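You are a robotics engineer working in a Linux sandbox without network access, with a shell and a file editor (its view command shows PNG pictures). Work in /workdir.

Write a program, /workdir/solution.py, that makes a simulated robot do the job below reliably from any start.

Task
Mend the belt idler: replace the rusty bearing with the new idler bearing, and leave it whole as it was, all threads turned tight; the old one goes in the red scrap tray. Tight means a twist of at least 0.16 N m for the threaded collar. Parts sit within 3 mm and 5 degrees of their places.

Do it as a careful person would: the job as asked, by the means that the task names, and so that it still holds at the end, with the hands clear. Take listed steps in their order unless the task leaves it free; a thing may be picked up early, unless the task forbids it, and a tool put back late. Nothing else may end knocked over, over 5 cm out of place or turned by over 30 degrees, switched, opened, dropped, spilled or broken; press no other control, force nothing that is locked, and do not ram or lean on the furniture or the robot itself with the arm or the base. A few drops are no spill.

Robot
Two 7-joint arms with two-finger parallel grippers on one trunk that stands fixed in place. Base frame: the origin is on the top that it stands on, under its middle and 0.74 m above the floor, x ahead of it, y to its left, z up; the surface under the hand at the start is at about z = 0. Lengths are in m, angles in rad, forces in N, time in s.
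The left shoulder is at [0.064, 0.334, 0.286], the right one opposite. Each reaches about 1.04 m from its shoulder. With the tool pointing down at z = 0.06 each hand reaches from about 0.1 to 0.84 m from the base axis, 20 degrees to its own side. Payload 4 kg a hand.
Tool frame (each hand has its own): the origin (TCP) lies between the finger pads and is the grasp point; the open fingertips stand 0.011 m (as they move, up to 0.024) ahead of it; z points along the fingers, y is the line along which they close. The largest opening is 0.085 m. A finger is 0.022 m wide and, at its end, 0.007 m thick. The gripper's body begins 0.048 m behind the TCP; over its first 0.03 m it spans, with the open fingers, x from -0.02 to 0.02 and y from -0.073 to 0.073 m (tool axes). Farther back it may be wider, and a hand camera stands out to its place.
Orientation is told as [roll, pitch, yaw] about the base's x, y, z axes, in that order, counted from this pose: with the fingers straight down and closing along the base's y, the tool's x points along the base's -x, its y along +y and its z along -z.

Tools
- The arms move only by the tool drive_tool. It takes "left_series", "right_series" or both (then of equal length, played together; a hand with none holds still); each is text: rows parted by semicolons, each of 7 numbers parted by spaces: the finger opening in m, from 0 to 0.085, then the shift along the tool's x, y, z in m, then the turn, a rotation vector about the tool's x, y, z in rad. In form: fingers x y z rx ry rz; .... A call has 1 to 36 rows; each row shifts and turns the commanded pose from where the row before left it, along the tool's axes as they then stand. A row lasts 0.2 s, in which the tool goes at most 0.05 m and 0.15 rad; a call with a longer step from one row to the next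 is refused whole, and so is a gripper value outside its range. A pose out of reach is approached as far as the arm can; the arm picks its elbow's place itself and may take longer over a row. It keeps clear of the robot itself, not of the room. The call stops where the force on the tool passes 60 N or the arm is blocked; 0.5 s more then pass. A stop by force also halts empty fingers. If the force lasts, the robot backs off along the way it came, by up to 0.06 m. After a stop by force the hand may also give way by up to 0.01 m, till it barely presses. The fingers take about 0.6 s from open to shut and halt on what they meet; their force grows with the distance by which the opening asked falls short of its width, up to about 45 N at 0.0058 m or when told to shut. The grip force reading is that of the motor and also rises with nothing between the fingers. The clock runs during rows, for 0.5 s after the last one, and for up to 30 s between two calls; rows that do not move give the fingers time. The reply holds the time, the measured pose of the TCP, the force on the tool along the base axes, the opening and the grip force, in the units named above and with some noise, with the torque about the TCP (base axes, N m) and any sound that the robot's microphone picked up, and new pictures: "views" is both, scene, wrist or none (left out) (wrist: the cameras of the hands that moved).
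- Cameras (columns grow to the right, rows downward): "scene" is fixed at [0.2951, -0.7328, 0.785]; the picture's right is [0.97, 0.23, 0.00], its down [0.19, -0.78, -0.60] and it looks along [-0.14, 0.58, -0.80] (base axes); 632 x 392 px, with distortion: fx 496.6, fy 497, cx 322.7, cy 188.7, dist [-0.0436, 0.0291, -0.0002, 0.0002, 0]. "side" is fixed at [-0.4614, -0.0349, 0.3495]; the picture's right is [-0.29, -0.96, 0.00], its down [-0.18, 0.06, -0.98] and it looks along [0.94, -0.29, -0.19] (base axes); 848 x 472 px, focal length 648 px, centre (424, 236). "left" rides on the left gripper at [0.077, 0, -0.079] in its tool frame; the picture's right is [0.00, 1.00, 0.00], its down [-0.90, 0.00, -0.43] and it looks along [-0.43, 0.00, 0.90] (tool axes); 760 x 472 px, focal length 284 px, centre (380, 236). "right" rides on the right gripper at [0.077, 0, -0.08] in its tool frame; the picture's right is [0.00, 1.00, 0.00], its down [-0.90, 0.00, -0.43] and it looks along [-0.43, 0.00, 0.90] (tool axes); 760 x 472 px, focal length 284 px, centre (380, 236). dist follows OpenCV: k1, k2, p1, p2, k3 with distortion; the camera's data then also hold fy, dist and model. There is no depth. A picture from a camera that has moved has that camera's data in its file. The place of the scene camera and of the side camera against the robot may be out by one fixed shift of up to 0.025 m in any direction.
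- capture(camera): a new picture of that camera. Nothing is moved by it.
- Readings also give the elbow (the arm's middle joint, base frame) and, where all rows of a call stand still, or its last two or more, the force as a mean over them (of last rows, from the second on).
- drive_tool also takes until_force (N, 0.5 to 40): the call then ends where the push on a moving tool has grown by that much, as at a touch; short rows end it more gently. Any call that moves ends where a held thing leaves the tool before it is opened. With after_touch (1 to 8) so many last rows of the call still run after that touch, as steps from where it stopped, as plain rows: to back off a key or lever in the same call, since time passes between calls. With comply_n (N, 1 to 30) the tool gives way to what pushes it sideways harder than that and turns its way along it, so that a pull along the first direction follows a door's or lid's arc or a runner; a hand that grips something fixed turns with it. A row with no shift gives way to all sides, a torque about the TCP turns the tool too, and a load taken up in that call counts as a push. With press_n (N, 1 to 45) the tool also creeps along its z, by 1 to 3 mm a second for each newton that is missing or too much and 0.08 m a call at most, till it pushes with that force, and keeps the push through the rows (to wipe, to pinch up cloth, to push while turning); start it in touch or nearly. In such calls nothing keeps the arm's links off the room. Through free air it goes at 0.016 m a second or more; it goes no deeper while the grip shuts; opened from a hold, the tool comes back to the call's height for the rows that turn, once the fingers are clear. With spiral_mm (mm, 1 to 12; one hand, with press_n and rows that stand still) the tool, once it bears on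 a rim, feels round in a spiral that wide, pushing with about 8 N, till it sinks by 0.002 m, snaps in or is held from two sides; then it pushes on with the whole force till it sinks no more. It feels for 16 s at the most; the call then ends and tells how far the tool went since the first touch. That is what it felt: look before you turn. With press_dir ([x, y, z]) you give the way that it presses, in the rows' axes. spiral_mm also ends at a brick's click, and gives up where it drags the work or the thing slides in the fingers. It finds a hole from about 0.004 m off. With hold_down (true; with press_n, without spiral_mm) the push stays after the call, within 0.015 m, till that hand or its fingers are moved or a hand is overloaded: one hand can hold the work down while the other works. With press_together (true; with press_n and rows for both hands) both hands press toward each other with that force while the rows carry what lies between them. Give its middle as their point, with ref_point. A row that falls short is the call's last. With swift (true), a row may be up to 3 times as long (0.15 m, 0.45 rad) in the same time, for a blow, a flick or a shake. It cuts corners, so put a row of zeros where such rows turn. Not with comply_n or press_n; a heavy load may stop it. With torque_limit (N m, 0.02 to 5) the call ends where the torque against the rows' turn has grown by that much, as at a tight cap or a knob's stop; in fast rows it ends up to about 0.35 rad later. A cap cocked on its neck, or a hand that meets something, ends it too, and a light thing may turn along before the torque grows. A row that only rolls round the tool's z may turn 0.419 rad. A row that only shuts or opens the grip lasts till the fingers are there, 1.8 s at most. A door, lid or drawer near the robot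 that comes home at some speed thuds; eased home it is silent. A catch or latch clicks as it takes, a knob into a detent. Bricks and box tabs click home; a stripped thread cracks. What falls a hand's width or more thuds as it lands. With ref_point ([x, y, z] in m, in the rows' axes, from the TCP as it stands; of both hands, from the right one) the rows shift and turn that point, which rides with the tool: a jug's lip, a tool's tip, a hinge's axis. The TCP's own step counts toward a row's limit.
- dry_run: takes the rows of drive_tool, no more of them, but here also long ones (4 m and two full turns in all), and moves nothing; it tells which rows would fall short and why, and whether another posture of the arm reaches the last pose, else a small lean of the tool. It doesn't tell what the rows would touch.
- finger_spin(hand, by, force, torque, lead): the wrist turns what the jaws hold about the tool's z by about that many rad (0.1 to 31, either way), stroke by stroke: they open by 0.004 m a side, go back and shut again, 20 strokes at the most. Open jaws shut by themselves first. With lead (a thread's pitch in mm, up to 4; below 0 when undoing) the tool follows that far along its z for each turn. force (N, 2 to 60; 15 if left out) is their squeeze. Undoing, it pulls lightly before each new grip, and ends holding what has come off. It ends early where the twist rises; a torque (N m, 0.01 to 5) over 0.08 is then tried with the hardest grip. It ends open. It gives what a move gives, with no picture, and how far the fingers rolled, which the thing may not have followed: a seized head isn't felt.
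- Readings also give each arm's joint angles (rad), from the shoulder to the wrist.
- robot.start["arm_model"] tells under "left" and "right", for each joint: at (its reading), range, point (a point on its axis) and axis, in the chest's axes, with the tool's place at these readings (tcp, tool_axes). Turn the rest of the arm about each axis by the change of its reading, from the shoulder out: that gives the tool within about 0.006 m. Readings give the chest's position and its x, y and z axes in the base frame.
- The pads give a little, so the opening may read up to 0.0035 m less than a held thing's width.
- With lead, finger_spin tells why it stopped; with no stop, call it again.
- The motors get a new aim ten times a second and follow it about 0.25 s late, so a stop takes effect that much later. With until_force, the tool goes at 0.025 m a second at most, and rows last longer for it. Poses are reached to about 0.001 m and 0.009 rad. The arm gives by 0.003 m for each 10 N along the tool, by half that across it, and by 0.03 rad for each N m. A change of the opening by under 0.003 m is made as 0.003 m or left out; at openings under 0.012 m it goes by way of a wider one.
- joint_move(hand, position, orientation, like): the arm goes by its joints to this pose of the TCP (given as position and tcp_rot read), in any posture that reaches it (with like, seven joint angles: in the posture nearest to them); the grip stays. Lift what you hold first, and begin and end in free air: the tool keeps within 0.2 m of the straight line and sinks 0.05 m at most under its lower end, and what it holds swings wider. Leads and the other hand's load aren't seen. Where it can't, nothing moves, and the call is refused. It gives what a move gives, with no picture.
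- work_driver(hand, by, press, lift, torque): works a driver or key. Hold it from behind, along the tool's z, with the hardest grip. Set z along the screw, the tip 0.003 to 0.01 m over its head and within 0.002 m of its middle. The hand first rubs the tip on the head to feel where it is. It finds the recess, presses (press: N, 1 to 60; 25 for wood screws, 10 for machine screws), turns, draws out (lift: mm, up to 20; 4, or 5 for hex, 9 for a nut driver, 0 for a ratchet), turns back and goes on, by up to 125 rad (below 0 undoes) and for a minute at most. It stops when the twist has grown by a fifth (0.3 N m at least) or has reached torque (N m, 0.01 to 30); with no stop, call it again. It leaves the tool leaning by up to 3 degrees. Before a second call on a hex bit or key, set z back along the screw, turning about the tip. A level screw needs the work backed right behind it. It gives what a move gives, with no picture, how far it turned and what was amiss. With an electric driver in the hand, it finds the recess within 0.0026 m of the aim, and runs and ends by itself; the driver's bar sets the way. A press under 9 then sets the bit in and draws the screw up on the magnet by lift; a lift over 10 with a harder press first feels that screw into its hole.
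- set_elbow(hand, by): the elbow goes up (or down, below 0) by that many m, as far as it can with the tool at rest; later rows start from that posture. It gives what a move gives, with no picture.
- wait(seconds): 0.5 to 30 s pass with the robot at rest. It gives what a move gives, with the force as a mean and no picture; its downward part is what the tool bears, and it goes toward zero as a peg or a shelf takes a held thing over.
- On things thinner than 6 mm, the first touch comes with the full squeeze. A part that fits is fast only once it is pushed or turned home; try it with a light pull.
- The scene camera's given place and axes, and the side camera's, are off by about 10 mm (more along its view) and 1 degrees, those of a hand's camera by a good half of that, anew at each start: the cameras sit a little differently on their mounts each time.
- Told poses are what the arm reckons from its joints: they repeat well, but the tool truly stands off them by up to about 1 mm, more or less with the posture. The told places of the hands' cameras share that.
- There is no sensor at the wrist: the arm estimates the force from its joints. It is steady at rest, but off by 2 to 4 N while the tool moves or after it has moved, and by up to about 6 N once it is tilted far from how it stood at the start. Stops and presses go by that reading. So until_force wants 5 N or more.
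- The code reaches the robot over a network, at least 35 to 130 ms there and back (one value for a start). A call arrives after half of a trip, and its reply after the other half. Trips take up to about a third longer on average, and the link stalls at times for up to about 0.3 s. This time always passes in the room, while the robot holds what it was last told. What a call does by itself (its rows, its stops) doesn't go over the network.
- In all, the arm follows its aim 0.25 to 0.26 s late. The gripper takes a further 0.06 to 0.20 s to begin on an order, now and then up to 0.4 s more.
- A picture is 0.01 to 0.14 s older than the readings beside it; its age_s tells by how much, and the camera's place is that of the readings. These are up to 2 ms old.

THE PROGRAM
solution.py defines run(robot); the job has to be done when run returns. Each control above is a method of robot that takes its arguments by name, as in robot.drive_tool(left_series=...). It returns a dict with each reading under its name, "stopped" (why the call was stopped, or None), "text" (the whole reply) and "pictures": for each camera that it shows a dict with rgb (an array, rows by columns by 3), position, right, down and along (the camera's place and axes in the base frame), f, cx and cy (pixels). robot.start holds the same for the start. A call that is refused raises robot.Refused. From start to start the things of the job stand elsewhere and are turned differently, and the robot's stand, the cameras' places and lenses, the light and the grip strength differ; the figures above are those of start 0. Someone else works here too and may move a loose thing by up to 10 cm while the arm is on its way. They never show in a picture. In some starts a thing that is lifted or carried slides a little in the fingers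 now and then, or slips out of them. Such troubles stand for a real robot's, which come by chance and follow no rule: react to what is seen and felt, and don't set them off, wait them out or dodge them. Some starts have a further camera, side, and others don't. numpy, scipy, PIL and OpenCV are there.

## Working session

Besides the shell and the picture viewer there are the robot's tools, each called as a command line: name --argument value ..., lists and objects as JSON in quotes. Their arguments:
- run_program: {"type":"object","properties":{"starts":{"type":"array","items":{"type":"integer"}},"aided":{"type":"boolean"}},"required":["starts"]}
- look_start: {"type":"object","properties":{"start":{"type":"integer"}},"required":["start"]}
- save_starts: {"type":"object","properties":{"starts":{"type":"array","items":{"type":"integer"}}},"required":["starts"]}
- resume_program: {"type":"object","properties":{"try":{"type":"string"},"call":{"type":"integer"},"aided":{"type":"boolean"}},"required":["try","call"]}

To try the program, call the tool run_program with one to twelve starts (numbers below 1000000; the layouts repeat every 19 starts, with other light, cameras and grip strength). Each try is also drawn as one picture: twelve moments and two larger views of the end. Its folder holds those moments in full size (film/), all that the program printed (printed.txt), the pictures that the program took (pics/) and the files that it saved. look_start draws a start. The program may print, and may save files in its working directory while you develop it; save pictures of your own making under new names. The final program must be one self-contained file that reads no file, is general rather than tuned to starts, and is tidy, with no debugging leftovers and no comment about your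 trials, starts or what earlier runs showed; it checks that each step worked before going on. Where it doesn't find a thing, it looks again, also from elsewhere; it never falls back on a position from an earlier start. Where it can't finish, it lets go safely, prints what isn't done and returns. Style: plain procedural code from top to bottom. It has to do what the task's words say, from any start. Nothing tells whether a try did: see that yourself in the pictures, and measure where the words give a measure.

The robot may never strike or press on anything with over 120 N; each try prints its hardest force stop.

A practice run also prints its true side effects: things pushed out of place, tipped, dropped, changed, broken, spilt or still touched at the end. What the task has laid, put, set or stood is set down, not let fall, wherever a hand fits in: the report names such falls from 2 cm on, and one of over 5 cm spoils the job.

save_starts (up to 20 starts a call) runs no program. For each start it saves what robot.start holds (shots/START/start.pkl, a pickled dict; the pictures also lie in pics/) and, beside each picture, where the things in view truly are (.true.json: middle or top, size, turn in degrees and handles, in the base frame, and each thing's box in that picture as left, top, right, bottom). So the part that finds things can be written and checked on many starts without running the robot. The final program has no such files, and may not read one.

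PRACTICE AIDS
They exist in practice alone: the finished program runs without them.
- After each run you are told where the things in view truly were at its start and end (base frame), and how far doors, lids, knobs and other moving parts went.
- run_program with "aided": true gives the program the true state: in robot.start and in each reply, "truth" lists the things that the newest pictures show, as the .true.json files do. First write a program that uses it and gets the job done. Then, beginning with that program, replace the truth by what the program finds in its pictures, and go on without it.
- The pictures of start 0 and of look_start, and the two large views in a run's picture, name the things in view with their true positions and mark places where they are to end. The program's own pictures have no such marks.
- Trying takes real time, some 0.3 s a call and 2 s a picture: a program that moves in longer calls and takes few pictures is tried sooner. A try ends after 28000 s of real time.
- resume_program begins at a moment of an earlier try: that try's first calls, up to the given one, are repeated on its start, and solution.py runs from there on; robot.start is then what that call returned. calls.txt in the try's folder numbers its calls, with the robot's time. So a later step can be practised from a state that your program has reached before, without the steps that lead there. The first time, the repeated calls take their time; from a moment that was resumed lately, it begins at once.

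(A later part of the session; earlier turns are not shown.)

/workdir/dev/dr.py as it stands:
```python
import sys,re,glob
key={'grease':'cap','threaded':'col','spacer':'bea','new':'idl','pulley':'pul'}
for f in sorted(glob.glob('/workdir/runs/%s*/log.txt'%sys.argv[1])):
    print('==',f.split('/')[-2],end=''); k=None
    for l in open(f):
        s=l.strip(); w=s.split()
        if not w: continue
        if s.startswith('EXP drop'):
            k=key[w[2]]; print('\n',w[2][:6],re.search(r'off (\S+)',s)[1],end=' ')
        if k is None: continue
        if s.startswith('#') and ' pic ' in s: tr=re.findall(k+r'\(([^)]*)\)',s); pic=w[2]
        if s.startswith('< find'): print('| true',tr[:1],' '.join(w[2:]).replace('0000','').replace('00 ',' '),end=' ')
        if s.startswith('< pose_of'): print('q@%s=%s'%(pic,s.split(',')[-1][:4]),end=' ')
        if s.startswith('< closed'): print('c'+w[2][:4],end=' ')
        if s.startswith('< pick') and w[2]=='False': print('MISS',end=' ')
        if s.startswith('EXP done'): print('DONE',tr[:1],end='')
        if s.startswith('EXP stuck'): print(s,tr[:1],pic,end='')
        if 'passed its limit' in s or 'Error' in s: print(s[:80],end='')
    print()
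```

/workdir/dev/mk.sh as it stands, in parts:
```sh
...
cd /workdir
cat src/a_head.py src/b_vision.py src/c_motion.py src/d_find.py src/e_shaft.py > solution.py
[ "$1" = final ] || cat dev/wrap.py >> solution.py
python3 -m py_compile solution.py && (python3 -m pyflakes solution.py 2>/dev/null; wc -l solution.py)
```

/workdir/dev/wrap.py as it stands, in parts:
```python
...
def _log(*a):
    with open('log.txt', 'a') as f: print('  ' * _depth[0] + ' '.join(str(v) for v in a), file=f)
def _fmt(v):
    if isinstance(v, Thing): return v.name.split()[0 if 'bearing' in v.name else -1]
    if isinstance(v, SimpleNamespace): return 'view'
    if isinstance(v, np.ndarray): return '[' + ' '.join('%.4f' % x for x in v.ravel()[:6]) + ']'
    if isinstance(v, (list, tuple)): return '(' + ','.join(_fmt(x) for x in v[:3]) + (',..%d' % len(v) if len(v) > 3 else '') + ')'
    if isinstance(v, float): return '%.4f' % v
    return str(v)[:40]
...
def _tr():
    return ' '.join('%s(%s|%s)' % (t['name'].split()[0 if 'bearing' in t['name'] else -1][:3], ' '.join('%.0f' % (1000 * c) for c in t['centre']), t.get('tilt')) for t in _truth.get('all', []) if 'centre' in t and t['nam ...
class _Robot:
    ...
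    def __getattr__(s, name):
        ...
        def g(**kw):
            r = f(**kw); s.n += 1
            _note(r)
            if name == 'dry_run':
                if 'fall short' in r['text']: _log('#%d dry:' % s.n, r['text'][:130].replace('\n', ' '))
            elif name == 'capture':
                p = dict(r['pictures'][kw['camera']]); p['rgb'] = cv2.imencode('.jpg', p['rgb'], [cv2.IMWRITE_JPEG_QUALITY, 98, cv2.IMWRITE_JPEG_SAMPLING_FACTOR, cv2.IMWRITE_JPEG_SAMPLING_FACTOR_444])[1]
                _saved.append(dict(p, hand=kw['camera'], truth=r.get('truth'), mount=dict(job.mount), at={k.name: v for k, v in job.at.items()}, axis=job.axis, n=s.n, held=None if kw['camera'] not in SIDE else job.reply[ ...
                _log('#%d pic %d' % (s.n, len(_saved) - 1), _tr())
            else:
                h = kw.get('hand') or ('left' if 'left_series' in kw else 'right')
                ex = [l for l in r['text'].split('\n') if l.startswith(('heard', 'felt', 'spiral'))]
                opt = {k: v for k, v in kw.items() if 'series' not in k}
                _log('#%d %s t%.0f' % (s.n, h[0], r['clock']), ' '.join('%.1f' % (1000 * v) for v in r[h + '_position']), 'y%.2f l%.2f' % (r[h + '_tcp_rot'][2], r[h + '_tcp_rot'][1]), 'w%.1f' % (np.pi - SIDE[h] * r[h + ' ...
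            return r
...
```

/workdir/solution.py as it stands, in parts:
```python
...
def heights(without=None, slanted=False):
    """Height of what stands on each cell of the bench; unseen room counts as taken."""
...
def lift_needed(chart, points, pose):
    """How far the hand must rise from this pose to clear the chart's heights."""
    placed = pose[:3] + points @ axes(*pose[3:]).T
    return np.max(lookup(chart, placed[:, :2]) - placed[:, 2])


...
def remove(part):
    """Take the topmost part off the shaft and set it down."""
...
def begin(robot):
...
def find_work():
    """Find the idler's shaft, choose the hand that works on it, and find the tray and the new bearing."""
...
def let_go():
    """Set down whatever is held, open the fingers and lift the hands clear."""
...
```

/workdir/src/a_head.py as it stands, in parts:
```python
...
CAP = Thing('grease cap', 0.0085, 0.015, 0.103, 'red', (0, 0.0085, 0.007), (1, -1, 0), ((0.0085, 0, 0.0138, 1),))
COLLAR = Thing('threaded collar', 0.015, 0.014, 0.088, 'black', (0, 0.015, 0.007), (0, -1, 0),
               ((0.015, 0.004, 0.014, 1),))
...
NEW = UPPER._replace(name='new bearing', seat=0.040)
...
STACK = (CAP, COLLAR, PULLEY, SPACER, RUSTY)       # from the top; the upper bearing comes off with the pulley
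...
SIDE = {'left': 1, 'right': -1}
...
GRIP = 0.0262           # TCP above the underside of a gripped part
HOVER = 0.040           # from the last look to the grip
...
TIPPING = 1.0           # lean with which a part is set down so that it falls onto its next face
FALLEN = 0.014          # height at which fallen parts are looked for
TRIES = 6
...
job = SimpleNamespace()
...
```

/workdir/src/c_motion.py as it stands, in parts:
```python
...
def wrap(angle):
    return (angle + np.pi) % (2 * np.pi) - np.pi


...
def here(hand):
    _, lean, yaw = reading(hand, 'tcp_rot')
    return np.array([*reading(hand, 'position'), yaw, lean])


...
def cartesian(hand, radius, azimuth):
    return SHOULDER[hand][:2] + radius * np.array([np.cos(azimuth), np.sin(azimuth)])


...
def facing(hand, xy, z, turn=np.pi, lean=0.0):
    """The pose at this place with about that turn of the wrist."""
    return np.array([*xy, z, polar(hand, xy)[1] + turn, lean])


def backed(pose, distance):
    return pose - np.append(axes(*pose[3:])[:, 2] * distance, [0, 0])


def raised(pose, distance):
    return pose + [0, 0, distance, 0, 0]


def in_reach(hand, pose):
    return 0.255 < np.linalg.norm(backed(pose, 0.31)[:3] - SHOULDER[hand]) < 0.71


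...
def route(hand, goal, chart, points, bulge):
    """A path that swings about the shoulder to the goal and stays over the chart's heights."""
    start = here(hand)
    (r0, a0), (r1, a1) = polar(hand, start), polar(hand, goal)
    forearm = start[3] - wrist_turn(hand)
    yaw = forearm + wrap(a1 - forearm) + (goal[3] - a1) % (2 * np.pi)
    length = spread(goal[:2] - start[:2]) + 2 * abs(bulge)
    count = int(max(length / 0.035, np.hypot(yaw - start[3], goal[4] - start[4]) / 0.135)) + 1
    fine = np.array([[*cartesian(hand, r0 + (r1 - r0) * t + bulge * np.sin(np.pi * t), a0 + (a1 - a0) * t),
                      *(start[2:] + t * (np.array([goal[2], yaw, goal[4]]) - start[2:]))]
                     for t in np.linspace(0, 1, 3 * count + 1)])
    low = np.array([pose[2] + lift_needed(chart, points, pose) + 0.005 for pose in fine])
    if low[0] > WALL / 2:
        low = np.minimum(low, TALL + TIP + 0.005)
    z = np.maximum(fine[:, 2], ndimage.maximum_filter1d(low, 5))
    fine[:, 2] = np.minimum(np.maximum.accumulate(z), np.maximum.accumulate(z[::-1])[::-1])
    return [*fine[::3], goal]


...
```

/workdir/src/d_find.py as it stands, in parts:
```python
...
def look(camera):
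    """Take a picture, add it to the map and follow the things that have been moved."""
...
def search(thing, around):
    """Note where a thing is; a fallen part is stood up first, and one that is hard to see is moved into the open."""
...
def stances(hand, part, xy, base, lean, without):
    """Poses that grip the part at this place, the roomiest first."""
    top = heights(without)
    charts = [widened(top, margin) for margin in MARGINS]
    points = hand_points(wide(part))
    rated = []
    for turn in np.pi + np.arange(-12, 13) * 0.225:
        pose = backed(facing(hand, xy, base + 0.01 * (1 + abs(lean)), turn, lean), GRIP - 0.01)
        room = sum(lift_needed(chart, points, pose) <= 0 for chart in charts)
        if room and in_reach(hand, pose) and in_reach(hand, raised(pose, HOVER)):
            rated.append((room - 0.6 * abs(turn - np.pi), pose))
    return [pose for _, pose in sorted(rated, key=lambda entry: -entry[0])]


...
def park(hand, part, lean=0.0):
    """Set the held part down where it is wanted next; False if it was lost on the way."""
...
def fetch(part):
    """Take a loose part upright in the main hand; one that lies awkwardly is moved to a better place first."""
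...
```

```bash
cd /workdir && python3 - <<'E'
p='src/d_find.py'
s=open(p).read()
old='''    for turn in np.pi + np.arange(-12, 13) * 0.225:
        pose = backed(facing(hand, xy, base + 0.01 * (1 + abs(lean)), turn, lean), GRIP - 0.01)
        room = sum(lift_needed(chart, points, pose) <= 0 for chart in charts)
        if room and in_reach(hand, pose) and in_reach(hand, raised(pose, HOVER)):
            rated.append((room - 0.6 * abs(turn - np.pi), pose))
'''
new='''    for twist in SIDEWAYS if lean == TIPPING else np.arange(-12, 13) * 0.225:
        pose = backed(facing(hand, xy, base + 0.01 * (1 + abs(lean)), np.pi + twist, lean), GRIP - 0.01)
        room = sum(lift_needed(chart, points, pose) <= 0 for chart in charts)
        if room and in_reach(hand, pose) and in_reach(hand, raised(pose, HOVER)):
            rated.append((room - 0.6 * abs(twist), pose))
'''
assert old in s
s=s.replace(old,new)
open(p,'w').write(s)
p='src/a_head.py'
s=open(p).read()
s=s.replace("FALLEN = 0.014 ","SIDEWAYS = np.outer([1.5, 1.7, 1.9, 2.1], [1, -1]).ravel()      # twists at which that lean keeps the wrist bent\nFALLEN = 0.014 ")
open(p,'w').write(s)
p='src/c_motion.py'
s=open(p).read()
old=s[s.index("    fine = np.array([[*cartesian"):s.index("    low = np.array([pose[2]")]
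new='''    shares = np.linspace(0, 1, 3 * count + 1)
    leaning = shares ** 3 if abs(goal[4]) > abs(start[4]) else 1 - (1 - shares) ** 3
    fine = np.array([[*cartesian(hand, r0 + (r1 - r0) * t + bulge * np.sin(np.pi * t), a0 + (a1 - a0) * t),
                      *(start[2:] + [t, t, tilt] * (np.array([goal[2], yaw, goal[4]]) - start[2:]))]
                     for t, tilt in zip(shares, leaning)])
'''
s=s.replace(old,new)
s=s.replace('''"""A path that swings about the shoulder to the goal and stays over the chart's heights."""''','''"""A path that swings about the shoulder, over the chart's heights, with the tool upright for most of the way."""''')
open(p,'w').write(s)
p='dev/wrap.py'
s=open(p).read()
s=s.replace("""'w%.1f' % (np.pi - SIDE[h] * r[h + '_joint angles'][6]), 'F',""","""'w%.1f' % (np.pi - SIDE[h] * r[h + '_joint angles'][6]), 'q%.1f,%.1f,%.1f' % tuple(r[h + '_joint angles'][k] for k in (2, 4, 5)), 'F',""")
open(p,'w').write(s)
E
cat > dev/x26.py <<'E'

def _run(robot):
    begin(robot); find_work()
    for part in STACK[:2]: remove(part)
    hand=job.main
    rng=np.random.default_rng(int(1e6*abs(job.axis[0]))%1000)
    for k in range(3):
        part=(CAP,COLLAR,NEW)[k]
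        try:
            fetch(part)
            if part is CAP:
                for j in range(2):
                    if not park(hand,part,TIPPING): break
                    xy=job.at.pop(part); look(hand); _log('EXP drop',part.name,'off 0',_tr())
                    search(part,xy); look(hand); _log('EXP done',part.name,_fmt(job.at[part]),_tr())
                    if j==0: fetch(part)
            else:
                if not park(hand,part,TIPPING): search(part,here(hand)[:2]); continue
                xy=job.at.pop(part); look(hand); _log('EXP drop',part.name,'off 0',_tr())
                search(part,xy); look(hand); _log('EXP done',part.name,_fmt(job.at[part]),_tr())
        except Stuck as e:
            _log('EXP stuck',e); break
    let_go()
E
dev/mk.sh; cat dev/x26.py >> solution.py; awk 'length>120' src/*.py; sed -n '/^def route/,/^def unfold/p' src/c_motion.py
```

```text
1228 solution.py
def route(hand, goal, chart, points, bulge):
    """A path that swings about the shoulder, over the chart's heights, with the tool upright for most of the way."""
    start = here(hand)
    (r0, a0), (r1, a1) = polar(hand, start), polar(hand, goal)
    forearm = start[3] - wrist_turn(hand)
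    yaw = forearm + wrap(a1 - forearm) + (goal[3] - a1) % (2 * np.pi)
    length = spread(goal[:2] - start[:2]) + 2 * abs(bulge)
    count = int(max(length / 0.035, np.hypot(yaw - start[3], goal[4] - start[4]) / 0.135)) + 1
    shares = np.linspace(0, 1, 3 * count + 1)
    leaning = shares ** 3 if abs(goal[4]) > abs(start[4]) else 1 - (1 - shares) ** 3
    fine = np.array([[*cartesian(hand, r0 + (r1 - r0) * t + bulge * np.sin(np.pi * t), a0 + (a1 - a0) * t),
                      *(start[2:] + [t, t, tilt] * (np.array([goal[2], yaw, goal[4]]) - start[2:]))]
                     for t, tilt in zip(shares, leaning)])
    low = np.array([pose[2] + lift_needed(chart, points, pose) + 0.005 for pose in fine])
    if low[0] > WALL / 2:
        low = np.minimum(low, TALL + TIP + 0.005)
    z = np.maximum(fine[:, 2], ndimage.maximum_filter1d(low, 5))
    fine[:, 2] = np.minimum(np.maximum.accumulate(z), np.maximum.accumulate(z[::-1])[::-1])
    return [*fine[::3], goal]


def unfold(hand):
```

run_program --starts '[125,116,42,41,100,55]' --aided true

```text
start 125: the program ran to its end; ended at 663 s after 434 calls; force stops 0; side effects: none; picture: runs/044_start125/film.png
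truly, at the start (base frame, m): idler bearing middle [0.306, -0.261, 0.008], turned 138.0 degrees; idler pulley middle [0.226, -0.255, 0.064], turned -45.0 degrees; idler bearing middle [0.226, -0.255, 0.08], turned -45.0 degrees; threaded collar middle [0.226, -0.255, 0.095], turned -45.0 degrees; grease cap middle [0.226, -0.255, 0.111], turned -45.0 degrees; rusty bearing middle [0.226, -0.255, 0.048], turned -45.0 degrees; red scrap tray top [0.365, -0.424, 0.004], turned 24.0 degrees; leaflet middle [0.397, -0.033, 0.133], turned -55.0 degrees; scrap tray middle [0.365, -0.424, 0.014], turned 24.0 degrees
truly, at the end (base frame, m): idler bearing middle [0.187, 0.013, 0.008], turned -143.0 degrees; idler pulley middle [0.226, -0.254, 0.064], turned -44.0 degrees; idler bearing middle [0.226, -0.254, 0.08], turned -45.0 degrees; threaded collar middle [0.185, -0.105, 0.007], turned -24.0 degrees; grease cap middle [0.203, -0.065, 0.008], turned 35.0 degrees; rusty bearing middle [0.226, -0.254, 0.048], turned -45.0 degrees; red scrap tray top [0.365, -0.424, 0.004], turned 24.0 degrees; leaflet middle [0.397, -0.033, 0.133], turned -55.0 degrees; scrap tray middle [0.365, -0.424, 0.014], turned 24.0 degrees

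start 116: the program ran to its end; ended at 1270 s after 844 calls; force stops 0; side effects: none; picture: runs/044_start116/film.png
truly, at the start (base frame, m): idler bearing middle [0.185, 0.092, 0.008], turned -72.0 degrees; idler pulley middle [0.18, 0.16, 0.064], turned -90.0 degrees; idler bearing middle [0.18, 0.16, 0.08], turned -90.0 degrees; threaded collar middle [0.18, 0.16, 0.095], turned -90.0 degrees; grease cap middle [0.18, 0.16, 0.111], turned -90.0 degrees; rusty bearing middle [0.18, 0.16, 0.048], turned -90.0 degrees; red scrap tray top [0.163, -0.078, 0.004], turned 110.0 degrees; leaflet middle [0.462, 0.213, 0.133], turned -81.0 degrees; scrap tray middle [0.163, -0.078, 0.014], turned 110.0 degrees
truly, at the end (base frame, m): idler bearing middle [0.186, 0.103, 0.008], turned -72.0 degrees; idler pulley middle [0.18, 0.16, 0.064], turned -90.0 degrees; idler bearing middle [0.18, 0.16, 0.08], turned -90.0 degrees; threaded collar middle [0.157, 0.118, 0.007], turned 48.0 degrees; grease cap middle [0.254, 0.029, 0.008], turned -30.0 degrees; rusty bearing middle [0.18, 0.16, 0.048], turned -90.0 degrees; red scrap tray top [0.163, -0.078, 0.004], turned 110.0 degrees; scrap tray middle [0.163, -0.078, 0.014], turned 110.0 degrees; leaflet middle [0.462, 0.213, 0.133], turned -81.0 degrees

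start 42: the program ran to its end; ended at 535 s after 356 calls; force stops 0; side effects: none; picture: runs/044_start42/film.png
truly, at the start (base frame, m): idler bearing middle [0.39, -0.238, 0.008], turned -131.0 degrees; idler pulley middle [0.226, -0.255, 0.064], turned -45.0 degrees; idler bearing middle [0.226, -0.255, 0.08], turned -45.0 degrees; threaded collar middle [0.226, -0.255, 0.095], turned -45.0 degrees; grease cap middle [0.226, -0.255, 0.111], turned -45.0 degrees; red scrap tray top [0.389, -0.488, 0.004], turned -45.0 degrees; scrap tray middle [0.389, -0.488, 0.014], turned -45.0 degrees; leaflet middle [0.511, -0.129, 0.133], turned -39.0 degrees
truly, at the end (base frame, m): idler bearing middle [0.309, 0.112, 0.008], turned -17.0 degrees; idler pulley middle [0.226, -0.255, 0.064], turned -45.0 degrees; idler bearing middle [0.226, -0.255, 0.08], turned -45.0 degrees; threaded collar middle [0.219, 0.05, 0.007], turned 21.0 degrees; grease cap middle [0.207, -0.064, 0.008], turned 128.0 degrees; red scrap tray top [0.389, -0.488, 0.004], turned -45.0 degrees; leaflet middle [0.511, -0.129, 0.133], turned -39.0 degrees; scrap tray middle [0.389, -0.488, 0.014], turned -45.0 degrees

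start 41: the program ran to its end; ended at 739 s after 509 calls; force stops 0; side effects: none; picture: runs/044_start41/film.png
truly, at the start (base frame, m): idler bearing middle [0.108, 0.06, 0.008], turned 18.0 degrees; idler pulley middle [0.18, 0.16, 0.064], turned -90.0 degrees; idler bearing middle [0.18, 0.16, 0.08], turned -90.0 degrees; threaded collar middle [0.18, 0.16, 0.095], turned -90.0 degrees; grease cap middle [0.18, 0.16, 0.111], turned -90.0 degrees; rusty bearing middle [0.18, 0.16, 0.048], turned -90.0 degrees; red scrap tray top [0.13, -0.12, 0.004], turned -90.0 degrees; leaflet middle [0.509, 0.075, 0.133], turned -92.0 degrees; scrap tray middle [0.13, -0.12, 0.014], turned -90.0 degrees
truly, at the end (base frame, m): idler bearing middle [0.129, 0.117, 0.008], turned -108.0 degrees; idler pulley middle [0.18, 0.16, 0.064], turned -90.0 degrees; idler bearing middle [0.18, 0.16, 0.08], turned -90.0 degrees; threaded collar middle [0.275, -0.064, 0.007], turned 17.0 degrees; grease cap middle [0.217, 0.023, 0.008], turned -21.0 degrees; rusty bearing middle [0.18, 0.16, 0.048], turned -90.0 degrees; red scrap tray top [0.13, -0.12, 0.004], turned -90.0 degrees; scrap tray middle [0.13, -0.12, 0.014], turned -90.0 degrees; leaflet middle [0.509, 0.075, 0.133], turned -92.0 degrees

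start 100: the program ran to its end; ended at 767 s after 578 calls; force stops 1, the hardest at 65 N; side effects: none; picture: runs/044_start100/film.png
truly, at the start (base frame, m): idler bearing middle [0.188, -0.327, 0.008], turned 77.0 degrees; idler pulley middle [0.226, -0.255, 0.064], turned -45.0 degrees; idler bearing middle [0.226, -0.255, 0.08], turned -45.0 degrees; threaded collar middle [0.226, -0.255, 0.095], turned -45.0 degrees; grease cap middle [0.226, -0.255, 0.111], turned -45.0 degrees; red scrap tray top [0.389, -0.488, 0.004], turned -45.0 degrees; leaflet middle [0.349, -0.082, 0.133], turned -32.0 degrees; scrap tray middle [0.389, -0.488, 0.014], turned -45.0 degrees
truly, at the end (base frame, m): idler bearing middle [0.188, -0.327, 0.008], turned 77.0 degrees; idler pulley middle [0.226, -0.255, 0.064], turned -45.0 degrees; idler bearing middle [0.226, -0.255, 0.08], turned -45.0 degrees; threaded collar middle [0.305, -0.228, 0.007], turned -152.0 degrees; grease cap middle [0.008, -0.074, 0.009], turned -169.0 degrees; red scrap tray top [0.389, -0.488, 0.004], turned -45.0 degrees; leaflet middle [0.349, -0.082, 0.133], turned -32.0 degrees; scrap tray middle [0.389, -0.488, 0.014], turned -45.0 degrees

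start 55: the program ran to its end; ended at 656 s after 633 calls; force stops 2, the hardest at 74 N; side effects: none; picture: runs/044_start55/film.png
truly, at the start (base frame, m): idler bearing middle [0.146, 0.006, 0.008], turned -116.0 degrees; idler pulley middle [0.18, 0.06, 0.064], turned -90.0 degrees; idler bearing middle [0.18, 0.06, 0.08], turned -90.0 degrees; threaded collar middle [0.18, 0.06, 0.095], turned -90.0 degrees; grease cap middle [0.18, 0.06, 0.111], turned -90.0 degrees; red scrap tray top [0.317, -0.11, 0.004], turned 97.0 degrees; leaflet middle [0.501, 0.062, 0.133], turned -87.0 degrees; scrap tray middle [0.317, -0.11, 0.014], turned 97.0 degrees
truly, at the end (base frame, m): idler bearing middle [0.138, -0.055, 0.008], turned 154.0 degrees; idler pulley middle [0.18, 0.06, 0.064], turned -92.0 degrees; idler bearing middle [0.18, 0.06, 0.081], turned -89.0 degrees; threaded collar middle [0.329, 0.017, 0.007], turned 74.0 degrees; grease cap middle [0.305, 0.116, 0.008], turned 44.0 degrees; red scrap tray top [0.317, -0.11, 0.004], turned 97.0 degrees; scrap tray middle [0.317, -0.11, 0.014], turned 97.0 degrees; leaflet middle [0.501, 0.062, 0.133], turned -87.0 degrees
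```

```bash
cd /workdir && python3 dev/dr.py 044 | cut -c1-900; grep -c "> unfold" runs/044*/log.txt; grep -nH "blocked\|passed its limit" runs/044*/log.txt | sed 's/  */ /g' | cut -c1-190
```

```text
== 044_start100
 grease 0 q@22=0.85 | true ['97 -122 9|90'] ([0.0967 -0.1216],[-0.8315 -0.5556 0.]) q@27=-1.0 q@34=0.04 q@52=0.17 #513 r t672 354.3 -92.1 309.8 y-2.39 l0.03 w3.0 q0.2,0.2,1.3 F 4 -2 -0 T-0.13 o8q@83=0.23 EXP stuck the grease cap is not to be found ['8 -74 9|90'] 85
== 044_start116
 grease 0 q@20=0.83 | true ['251 34 9|90'] ([0.2512 0.0340],[0.8315 -0.5556 0.]) MISS q@25=0.84 | true ['195 21 9|90'] ([0.1959 0.0210],[0.8315 -0.5556 0.]) q@31=0.83 | true ['249 33 9|90'] ([0.2490 0.0328],[0.9808 -0.1951 0.]) q@37=0.81 | true ['254 26 8|0'] ([0.2544 0.0256],[0. 0. 1.]) DONE ['254 26 8|0']
 grease 0 q@46=0.83 | true ['251 30 9|90'] ([0.2507 0.0307],[0.8315 -0.5556 0.]) q@52=0.85 | true ['267 4 8|180'] ([0.2680 0.0043],[0. 0. -1.]) q@58=0.83 | true ['247 35 9|90'] ([0.2478 0.0346],[0.8315 -0.5556 0.]) q@64=0.81 | true ['254 29 8|0'] ([0.2549 0.0296],[0. 0. 1.]) DONE ['254 29 8|0']q@71=0.71 | true ['254 29 8|0'] ([0.1538 0.1073],[0. 0. -1.]) MISS q@76=0.69 | true ['254 29 8|0'] ([0.1578 0.1110],[0. 0. -1.]) MISS q@81=0.69 | true ['254 29 8|0'] ([0.1576 0.1115],[0. 0. -1.]) MISS q@87=0.71 | true ['254 29 8|0'] ([0.1576 0.1112],[0. 0. -1.]) MISS q@93=0.70 | true ['254 29 8|0'] ([0.1577 0.1114],[0. 0. -1.]) MISS q@99=0.56 | true ['254 29 8|0'] ([0.1636 0.1163],[0. 0. -1.]) MISS q@105=0.57 | true ['254 29 8|0'] ([0.1631 0.1166],[0. 0. -1.]) MISS q@111=0.57 | true ['254 29 8|0'] ([0.1630 0.1164],[0. 0. -1.]) MISS q@117=0.58 | true ['254 29 8|0'] ([0.1619 0.1171],[0. 0. -1.]) MISS
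== 044_start125
 grease 0 q@20=0.86 | true ['189 -68 8|180'] ([0.1896 -0.0683],[0. 0. -1.]) q@26=0.84 | true ['216 -68 9|90'] ([0.2153 -0.0686],[-0.9239 -0.3827 0.]) q@32=0.83 | true ['205 -63 8|0'] ([0.2054 -0.0635],[0. 0. 1.]) DONE ['205 -63 8|0']
 grease 0 q@41=0.86 | true ['189 -68 8|180'] ([0.1894 -0.0680],[0. 0. -1.]) q@47=0.84 | true ['211 -58 9|90'] ([0.2111 -0.0580],[-0.9239 -0.3827 0.]) q@53=0.84 | true ['203 -65 8|0'] ([0.2031 -0.0653],[0. 0. 1.]) DONE ['203 -65 8|0']
 thread 0 q@62=0.94 | true ['185 -105 7|0'] ([0.1863 -0.1054],[0. 0. 1.]) DONE ['185 -105 7|0']
 new 0 | true ['187 13 8|0'] ([0.1869 0.0130],[0. 0. 1.]) DONE ['187 13 8|0']
== 044_start41
 grease 0 q@20=0.82 | true ['224 22 9|90'] ([0.2253 0.0210],[0.8315 -0.5556 0.]) q@26=0.84 | true ['218 23 8|180'] ([0.2195 0.0222],[0. 0. -1.]) q@32=0.82 | true ['225 12 8|90'] ([0.2265 0.0117],[0.8315 -0.5556 0.]) q@38=0.79 | true ['217 21 8|0'] ([0.2186 0.0207],[0. 0. 1.]) DONE ['217 21 8|0']
 grease 0 q@47=0.83 | true ['208 33 8|180'] ([0.2092 0.0320],[0. 0. -1.]) q@53=0.81 | true ['228 18 9|90'] ([0.2286 0.0176],[0.8315 -0.5556 0.]) q@59=0.80 | true ['217 23 8|0'] ([0.2186 0.0226],[0. 0. 1.]) DONE ['217 23 8|0']MISS q@66=0.93 | true ['217 23 8|0'] ([0.27 0.0715],[0. 0. 1.]) 
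 thread 0 q@74=0.94 | true ['275 -64 7|0'] ([0.2764 -0.0644],[0. 0. 1.]) DONE ['275 -64 7|0']
 new 0 | true ['129 117 8|0'] ([0.1306 0.1157],[0. 0. 1.]) DONE ['129 117 8|0']
== 044_start42
 grease 0 q@20=0.87 | true ['211 -66 9|90'] ([0.2113 -0.0666],[-0.9239 -0.3827 0.]) q@26=0.86 | true ['199 -62 8|0'] ([0.1988 -0.0624],[0. 0. 1.]) DONE ['199 -62 8|0']
 grease 0 q@35=0.87 | true ['207 -53 9|89'] ([0.2071 -0.0533],[-0.9808 -0.1951 0.]) q@41=0.87 | true ['207 -64 8|0'] ([0.2072 -0.0639],[0. 0. 1.]) DONE ['207 -64 8|0']
 thread 0 q@49=0.97 | true ['219 50 7|0'] ([0.2196 0.0503],[0. 0. 1.]) DONE ['219 50 7|0']
 new 0 | true ['309 112 8|0'] ([0.3096 0.1123],[0. 0. 1.]) DONE ['309 112 8|0']
== 044_start55
 grease 0 q@24=0.84 | true ['305 41 9|90'] ([0.3062 0.0406],[0.3827 -0.9239 0.]) #460 l t386 305.5 111.5 79.0 y1.61 l0.01 w2.3 q-0.0,-0.0,0.5 F 1 1 7 T0.00 o85.2#463 l t392 308.2 116.3 165.3 y-3.07 l0.01 w3.9 q0.1,-0.0,0.8 F 0 2 8 T-0.01 o86q@28=0.59 | true ['300 114 8|180'] ([0.3074 0.1126],[0. 0. 1.]) DONE ['300 114 8|180']
 grease 0 q@38=0.82 | true ['315 115 9|90'] ([0.3165 0.1156],[0.3827 -0.9239 0.]) q@44=0.83 | true ['305 116 8|0'] ([0.3063 0.1160],[0. 0. 1.]) DONE ['305 116 8|0']
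 thread 0 q@53=0.64 | true ['329 17 7|0'] ([0.3306 0.0168],[0. 0. 1.]) DONE ['329 17 7|0']
 new 0 | true ['138 -55 8|0'] ([0.1393 -0.0546],[0. 0. 1.]) DONE ['138 -55 8|0']
runs/044_start100/log.txt:0
runs/044_start116/log.txt:2
runs/044_start125/log.txt:0
runs/044_start41/log.txt:0
runs/044_start42/log.txt:0
runs/044_start55/log.txt:0
runs/044_start100/log.txt:468: #366 l t491 169.1 85.1 309.1 y0.53 l-0.04 w2.1 q1.1,0.3,1.4 F -2 -0 1 T-0.14 o85.3/0 the arm was blocked (upper arm on something outsid 
runs/044_start100/log.txt:469: #367 l t492 168.7 84.7 308.4 y0.42 l-0.05 w2.0 q1.1,0.3,1.4 F -1 1 -1 T-0.16 o85.3/0 the arm was blocked (upper arm on something outsid 
runs/044_start100/log.txt:513: #421 r t572 209.1 29.2 310.7 y-2.32 l0.06 w2.7 q0.5,0.1,1.3 F 1 -0 2 T0.08 o85.3/0 the arm was blocked (hand on the other arm); the c 
runs/044_start100/log.txt:515: #424 r t576 253.5 9.9 309.5 y-2.27 l0.05 w2.9 q0.4,0.1,1.3 F 3 1 0 T0.02 o85.3/0 the arm was blocked (hand on the other arm); the c 
runs/044_start100/log.txt:517: #427 r t582 325.1 -53.5 314.7 y-1.97 l-0.02 w3.4 q0.4,0.1,1.3 F 2 0 0 T-0.10 o85.3/0 the arm was blocked (hand on the other arm); the c 
runs/044_start100/log.txt:592: #513 r t672 354.3 -92.1 309.8 y-2.39 l0.03 w3.0 q0.2,0.2,1.3 F 4 -2 -0 T-0.13 o85.3/0 the force on the tool passed its limit at 65 N (th 
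runs/044_start42/log.txt:565: #315 l t476 216.2 40.4 145.1 y0.76 l-0.02 w2.5 q-1.1,0.6,0.9 F 0 1 1 T0.04 o85.2/0 the arm was blocked (upper arm on something outsid 
runs/044_start55/log.txt:571: #450 l t373 298.1 108.8 88.1 y0.10 l-0.05 w1.4 q-0.5,0.5,0.6 F 1 -3 2 T0.12 o85.5/0 {'hand': 'left', 'by': 0.2} the arm was blocked (hand on the other arm); the
runs/044_start55/log.txt:578: #460 l t386 305.5 111.5 79.0 y1.61 l0.01 w2.3 q-0.0,-0.0,0.5 F 1 1 7 T0.00 o85.2/0 the force on the tool passed its limit at 60 N (th 
runs/044_start55/log.txt:580: #463 l t392 308.2 116.3 165.3 y-3.07 l0.01 w3.9 q0.1,-0.0,0.8 F 0 2 8 T-0.01 o86.1/3 the force on the tool passed its limit at 74 N (th 
```

```bash
cd /workdir && grep -n "make_way" runs/044_start55/log.txt; sed -n '520,585p' runs/044_start55/log.txt | sed 's/  */ /g' | cut -c1-170 | awk '!/dry:/'; grep -n "^ *#[0-9]* r " runs/044_start55/log.txt | sed 's/  */ /g' | cut -c1-130 | tail -8
```

```text
16:> make_way left
19:< make_way None 
45:> make_way left
48:< make_way None 
490:    > make_way right
566:    < make_way None 
593:    > make_way left
600:    < make_way None 
 #418 r t357 305.6 115.4 67.5 y2.10 l1.00 w0.7 q0.2,0.4,1.8 F -1 4 -0 T0.03 o32.7/0 {'hand': 'right', 'by': 0.2} 
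 #422 r t359 305.6 115.5 67.5 y2.10 l1.00 w0.7 q0.2,0.4,1.8 F -1 4 0 T0.03 o32.7/0 {'hand': 'right', 'by': 0.2} 
 #443 r t361 305.5 115.5 67.5 y2.10 l1.00 w0.7 q0.2,0.4,1.8 F -1 4 -0 T0.02 o32.7/0 {'hand': 'right', 'by': 0.2} 
 < make_way None 
 #445 l t364 304.3 115.0 309.5 y2.40 l0.00 w3.3 q-1.1,0.2,1.3 F 1 0 2 T-0.04 o85.2/0 
 #446 l t365 306.3 116.1 310.0 y2.41 l0.00 w3.3 q-1.1,0.2,1.3 F 1 0 3 T0.07 o85.2/0 
 #447 pic 26 idl(146 6 8|0) pul(180 60 64|0) idl(180 60 80|0) col(188 -61 7|0) cap(309 111 8|180) tra(317 -110 14|0)
 #449 l t370 297.4 107.9 88.6 y0.10 l-0.04 w2.0 q-1.2,1.0,1.0 F -23 -9 43 T1.55 o85.5/0 
 #450 l t373 298.1 108.8 88.1 y0.10 l-0.05 w1.4 q-0.5,0.5,0.6 F 1 -3 2 T0.12 o85.5/0 {'hand': 'left', 'by': 0.2} the arm was blocked (hand on the other arm); the c 
 #451 l t374 297.8 108.2 87.5 y0.09 l-0.04 w1.2 q-0.3,0.3,0.6 F -1 -3 4 T0.16 o86.1/0 {'hand': 'left', 'by': 0.2} 
 #453 l t375 303.0 109.8 80.2 y0.07 l-0.01 w1.1 q-0.3,0.3,0.5 F -13 -9 23 T0.79 o85.5/0 
 #454 l t376 305.9 112.2 78.2 y0.07 l-0.02 w1.1 q-0.3,0.3,0.5 F -20 -12 38 T1.28 o85.5/0 
 #455 pic 27 idl(146 6 8|0) pul(180 60 64|0) idl(180 60 80|0) col(188 -61 7|0) cap(305 113 8|180) tra(317 -110 14|0)
 #457 l t382 314.9 120.4 77.0 y1.60 l0.02 w2.2 q-0.0,-0.0,0.5 F -5 8 55 T0.41 o85.2/0 
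 #458 l t383 315.3 120.8 77.0 y1.60 l0.02 w2.2 q-0.0,-0.0,0.5 F -4 9 54 T0.31 o85.2/0 {'hand': 'left', 'by': 0.2} 
 #460 l t386 305.5 111.5 79.0 y1.61 l0.01 w2.3 q-0.0,-0.0,0.5 F 1 1 7 T0.00 o85.2/0 the force on the tool passed its limit at 60 N (th 
 #461 l t388 316.5 122.2 267.9 y1.60 l0.03 w2.3 q-0.1,-0.0,1.1 F -0 1 3 T0.02 o85.2/0 
 #463 l t392 308.2 116.3 165.3 y-3.07 l0.01 w3.9 q0.1,-0.0,0.8 F 0 2 8 T-0.01 o86.1/3 the force on the tool passed its limit at 74 N (th 
 #464 l t395 316.4 123.8 267.5 y1.59 l0.04 w2.2 q-0.1,-0.0,1.1 F 1 -0 1 T-0.04 o85.2/0 
 #466 l t402 307.7 114.2 77.2 y-1.51 l0.03 w5.4 q0.1,-0.1,0.5 F -1 1 18 T0.04 o85.2/0 
 #467 l t403 307.2 114.2 75.2 y-1.51 l0.02 w5.4 q0.1,-0.1,0.5 F -3 2 27 T0.16 o85.2/0 
 #468 pic 28 idl(146 6 8|0) pul(180 60 64|0) idl(180 60 80|0) col(188 -61 7|0) cap(300 114 8|180) tra(317 -110 14|0)
 > pose_of cap (view,view) [0.3069 0.1136]
929: #620 r t640 168.2 -73.0 68.9 y-0.41 l0.99 w6.0 q-0.3,-0.6,1.0 F 0 -1 -1 T-0.06 o34.5/43 
932: #622 r t644 167.7 -73.3 27.1 y-0.40 l1.00 w5.9 q-0.4,-0.5,0.8 F 0 -1 1 T-0.12 o34.5/42 {'until_force': 8} the force on the to
933: #623 r t645 167.7 -73.4 27.0 y-0.40 l1.00 w5.9 q-0.4,-0.5,0.8 F 0 -1 1 T-0.18 o34.5/43 {'until_force': 8} the force on the to
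934: #624 r t646 167.7 -73.3 27.0 y-0.40 l1.00 w5.9 q-0.4,-0.5,0.8 F 0 -1 1 T-0.16 o51.6/0 
935: #625 r t647 168.1 -73.2 68.9 y-0.41 l1.00 w5.8 q-0.4,-0.5,0.9 F 1 -0 -1 T-0.18 o51.6/0 
942: #628 r t653 156.8 -67.7 199.5 y-1.90 l0.00 w3.2 q0.3,-0.0,0.9 F 1 -1 -1 T0.03 o85.2/0 
943: #629 r t654 155.9 -68.5 200.4 y-1.91 l-0.00 w3.2 q0.3,-0.0,0.9 F 1 0 0 T-0.05 o85.2/0 
951: #633 r t656 155.9 -69.0 250.3 y-1.91 l-0.00 w3.2 q0.3,0.0,1.1 F 0 0 -1 T-0.06 o85.2/0 
```

View /workdir/runs/044_start55/film.png

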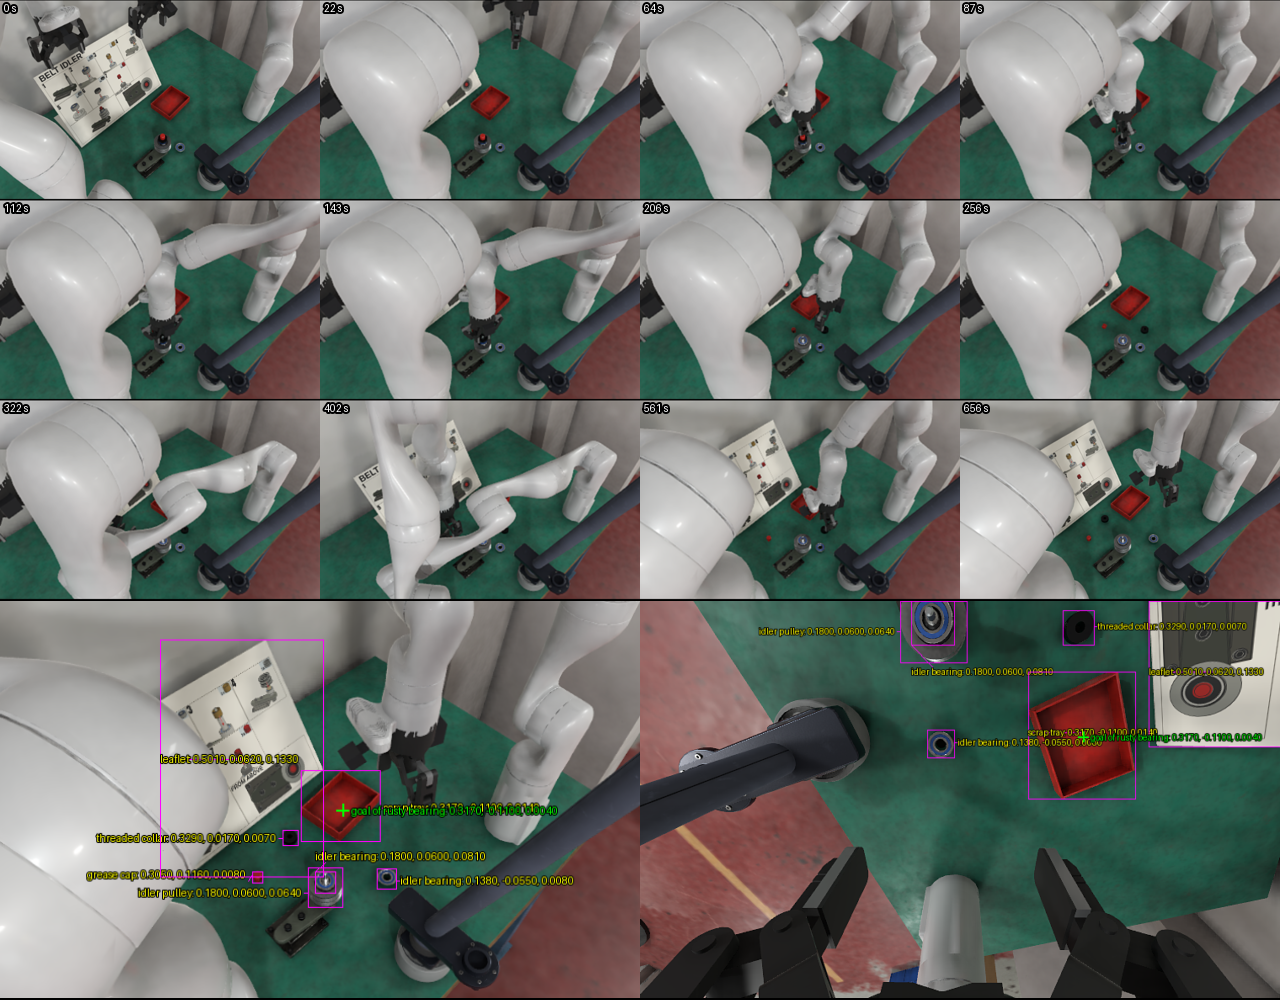

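```bash
cd /workdir && sed -n '415,500p' runs/044_start55/log.txt | sed 's/  */ /g' | cut -c1-190 | awk '{k=substr($0,index($0,"dry:")); if (/dry:/ && k==last) next; last=k; print}' | head -60
```

```text
 #294 dry: right hand would fall short: row 1, 2, 3, 4, 5, 6, 7, 8, 9, 10 (row 1: the arm would meet the other arm; short by 0.029 m and 0.0 
 #296 dry: right hand would fall short: row 1, 2, 3, 4, 5, 6, 7, 8, 9, 10, 11, 12, 13 (row 1: the arm would meet the other arm; short by 0.02
 #297 dry: right hand would fall short: row 1, 2, 3, 4, 5, 6, 7, 8, 9, 10, 11, 12 (row 1: the arm would meet the other arm; short by 0.029 m 
 #298 r t331 305.5 115.5 67.5 y2.10 l1.00 w0.7 q0.2,0.4,1.8 F -1 4 -0 T0.02 o32.7/0 {'hand': 'right', 'by': 0.2} 
 #299 dry: right hand would fall short: row 1, 2, 3, 4, 5, 6, 7, 8, 9, 10, 11, 12 (row 1: the arm would meet the other arm; short by 0.029 m 
 #303 dry: right hand would fall short: row 1, 2, 3, 4, 5, 6, 7, 8, 9, 10, 11, 12, 13, 14, 15, 16, 17, 18, 19 (row 1: the arm would meet the 
 #304 r t332 305.6 115.5 67.5 y2.10 l1.00 w0.7 q0.2,0.4,1.8 F -1 4 -0 T0.02 o32.7/0 {'hand': 'right', 'by': 0.2} 
 #305 dry: right hand would fall short: row 1, 2, 3, 4, 5, 6, 7, 8, 9, 10, 11, 12, 13, 14, 15, 16, 17, 18, 19 (row 1: the arm would meet the 
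 #309 dry: right hand would fall short: row 1, 2 (row 1: the arm would meet the other arm; short by 0.11 m and 0.0 rad; another posture of th
 #310 r t334 305.5 115.5 67.5 y2.10 l1.00 w0.7 q0.2,0.4,1.8 F -1 4 -0 T0.02 o32.7/0 {'hand': 'right', 'by': 0.2} 
 #311 dry: right hand would fall short: row 1, 2 (row 1: the arm would meet the other arm; short by 0.11 m and 0.0 rad; another posture of th
 #312 dry: right hand would fall short: row 1, 2 (row 1: the arm would meet the other arm; short by 0.029 m and 0.0 rad; another posture of t
 #313 dry: right hand would fall short: row 1, 3, 4, 5 (row 1: the arm would meet the other arm; short by 0.095 m and 0.0 rad; another postur
 #314 dry: right hand would fall short: row 1, 2, 3, 4, 5, 6 (row 1: the arm would meet the other arm; short by 0.029 m and 0.0 rad; another 
 #315 dry: right hand would fall short: row 1, 2, 3, 4, 5, 6, 7, 8, 9 (row 1: the arm would meet the other arm; short by 0.029 m and 0.0 rad;
 #316 r t335 305.5 115.5 67.5 y2.10 l1.00 w0.7 q0.2,0.4,1.8 F -1 4 -0 T0.03 o32.7/0 {'hand': 'right', 'by': 0.2} 
 #317 dry: right hand would fall short: row 1, 2, 3, 4, 5, 6, 7, 8, 9 (row 1: the arm would meet the other arm; short by 0.029 m and 0.0 rad;
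 #318 dry: right hand would fall short: row 1, 2, 3, 4, 5, 6, 7, 8, 9, 10, 11, 12 (row 1: the arm would meet the other arm; short by 0.029 m 
 #319 dry: right hand would fall short: row 1, 2 (row 1: the arm would meet the other arm; short by 0.122 m and 0.0 rad; another posture of t
 #320 dry: right hand would fall short: row 1, 2, 3, 4, 5, 6, 7, 8, 9, 10, 11, 12, 13, 14, 15 (row 1: the arm would meet the other arm; short
 #321 dry: right hand would fall short: row 1, 2, 3, 4, 5, 6, 7, 8, 9, 10, 11, 12, 13 (row 1: the arm would meet the other arm; short by 0.02
 #322 r t337 305.5 115.5 67.5 y2.10 l1.00 w0.7 q0.2,0.4,1.8 F -1 4 -0 T0.03 o32.7/0 {'hand': 'right', 'by': 0.2} 
 #323 dry: right hand would fall short: row 1, 2, 3, 4, 5, 6, 7, 8, 9, 10, 11, 12, 13 (row 1: the arm would meet the other arm; short by 0.02
 #327 dry: right hand would fall short: row 1 (row 1: the arm would meet the other arm; short by 0.133 m and 0.0 rad; another posture of the 
 #328 r t338 305.5 115.5 67.5 y2.10 l1.00 w0.7 q0.2,0.4,1.8 F -1 4 -0 T0.02 o32.7/0 {'hand': 'right', 'by': 0.2} 
 #329 dry: right hand would fall short: row 1 (row 1: the arm would meet the other arm; short by 0.133 m and 0.0 rad; another posture of the 
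 #330 dry: right hand would fall short: row 1 (row 1: the arm would meet the other arm; short by 0.029 m and 0.0 rad; another posture of the 
 #331 dry: right hand would fall short: row 1 (row 1: the arm would meet the other arm; short by 0.128 m and 0.0 rad; another posture of the 
 #332 dry: right hand would fall short: row 1 (row 1: the arm would meet the other arm; short by 0.029 m and 0.0 rad; another posture of the 
 #333 dry: right hand would fall short: row 1, 2, 3, 4, 5, 6, 7, 8, 9, 10, 11, 12 (row 1: the arm would meet the other arm; short by 0.029 m 
 #334 r t340 305.5 115.5 67.5 y2.10 l1.00 w0.7 q0.2,0.4,1.8 F -1 4 -0 T0.03 o32.7/0 {'hand': 'right', 'by': 0.2} 
 #335 dry: right hand would fall short: row 1, 2, 3, 4, 5, 6, 7, 8, 9, 10, 11, 12 (row 1: the arm would meet the other arm; short by 0.029 m 
 #338 dry: right hand would fall short: row 1, 2, 3, 4, 5, 6, 7, 8, 9, 10, 11, 12, 13 (row 1: the arm would meet the other arm; short by 0.02
 #339 dry: right hand would fall short: row 1, 2, 3, 4, 5, 6, 7, 8, 9, 10, 11, 12, 13, 14, 15 (row 1: the arm would meet the other arm; short
 #340 r t341 305.5 115.5 67.5 y2.10 l1.00 w0.7 q0.2,0.4,1.8 F -1 4 -0 T0.04 o32.7/0 {'hand': 'right', 'by': 0.2} 
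 #341 dry: right hand would fall short: row 1, 2, 3, 4, 5, 6, 7, 8, 9, 10, 11, 12, 13, 14, 15 (row 1: the arm would meet the other arm; short
 #343 dry: right hand would fall short: row 1, 2, 3, 4, 5, 6, 7, 8, 9, 10, 11, 12, 13, 14, 15, 16, 17, 18, 19 (row 1: the arm would meet the 
 #344 dry: right hand would fall short: row 1, 2, 3, 4, 5, 6, 7, 8, 9, 10, 11, 12, 13, 14 (row 1: the arm would meet the other arm; short by 
 #345 dry: right hand would fall short: row 1 (row 1: the arm would meet the other arm; short by 0.029 m and 0.0 rad; another posture of the 
 #346 r t342 305.6 115.5 67.5 y2.10 l1.00 w0.7 q0.2,0.4,1.8 F -1 4 -0 T0.03 o32.7/0 {'hand': 'right', 'by': 0.2} 
 #347 dry: right hand would fall short: row 1 (row 1: the arm would meet the other arm; short by 0.029 m and 0.0 rad; another posture of the 
 #348 dry: right hand would fall short: row 1, 2, 3, 4, 5, 6, 7, 8, 9, 10 (row 1: the arm would meet the other arm; short by 0.029 m and 0.0 
 #349 dry: right hand would fall short: row 1 (row 1: the arm would meet the other arm; short by 0.029 m and 0.0 rad; another posture of the 
 #350 dry: right hand would fall short: row 1, 2, 3, 4, 5, 6, 7, 8, 9, 10, 11, 12, 13 (row 1: the arm would meet the other arm; short by 0.02
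 #351 dry: right hand would fall short: row 1, 2 (row 1: the arm would meet the other arm; short by 0.132 m and 0.0 rad; another posture of t
 #352 r t344 305.5 115.5 67.5 y2.10 l1.00 w0.7 q0.2,0.4,1.8 F -1 4 -0 T0.03 o32.7/0 {'hand': 'right', 'by': 0.2} 
 #353 dry: right hand would fall short: row 1, 2 (row 1: the arm would meet the other arm; short by 0.132 m and 0.0 rad; another posture of t
 #354 dry: right hand would fall short: row 1, 2, 3, 4, 5, 6, 7, 8, 9 (row 1: the arm would meet the other arm; short by 0.029 m and 0.0 rad;
 #355 dry: right hand would fall short: row 1, 2, 3, 4, 5, 6, 7, 8, 9, 10, 11, 12, 13 (row 1: the arm would meet the other arm; short by 0.02
 #356 dry: right hand would fall short: row 1, 2, 3, 4, 5, 6, 7, 8, 9, 10, 11, 12, 13, 14, 15, 16 (row 1: the arm would meet the other arm; s
 #357 r t345 305.5 115.5 67.5 y2.10 l1.00 w0.7 q0.2,0.4,1.8 F -1 4 -0 T0.04 o32.7/0 {'hand': 'right', 'by': 0.2} 
 #358 dry: right hand would fall short: row 1, 2, 3, 4, 5, 6, 7, 8, 9, 10, 11, 12, 13, 14, 15, 16 (row 1: the arm would meet the other arm; s
 #361 dry: right hand would fall short: row 1 (row 1: the arm would meet the other arm; short by 0.163 m and 0.0 rad; another posture of the 
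 #362 r t346 305.6 115.5 67.5 y2.10 l1.00 w0.7 q0.2,0.4,1.8 F -1 4 0 T0.03 o32.7/0 {'hand': 'right', 'by': 0.2} 
 #363 dry: right hand would fall short: row 1 (row 1: the arm would meet the other arm; short by 0.163 m and 0.0 rad; another posture of the 
 #364 dry: right hand would fall short: row 1 (row 1: the arm would meet the other arm; short by 0.029 m and 0.0 rad; another posture of the 
 #366 r t348 305.6 115.4 67.5 y2.10 l1.00 w0.7 q0.2,0.4,1.8 F -1 4 -0 T0.02 o32.7/0 {'hand': 'right', 'by': 0.2} 
 #367 r t349 305.5 115.5 67.5 y2.10 l1.00 w0.7 q0.2,0.4,1.8 F -1 4 0 T0.02 o32.7/0 {'hand': 'right', 'by': 0.2} 
 #368 r t350 305.6 115.5 67.5 y2.10 l1.00 w0.7 q0.2,0.4,1.8 F -1 4 0 T0.02 o32.7/0 {'hand': 'right', 'by': 0.2} 
 > make_way right
```

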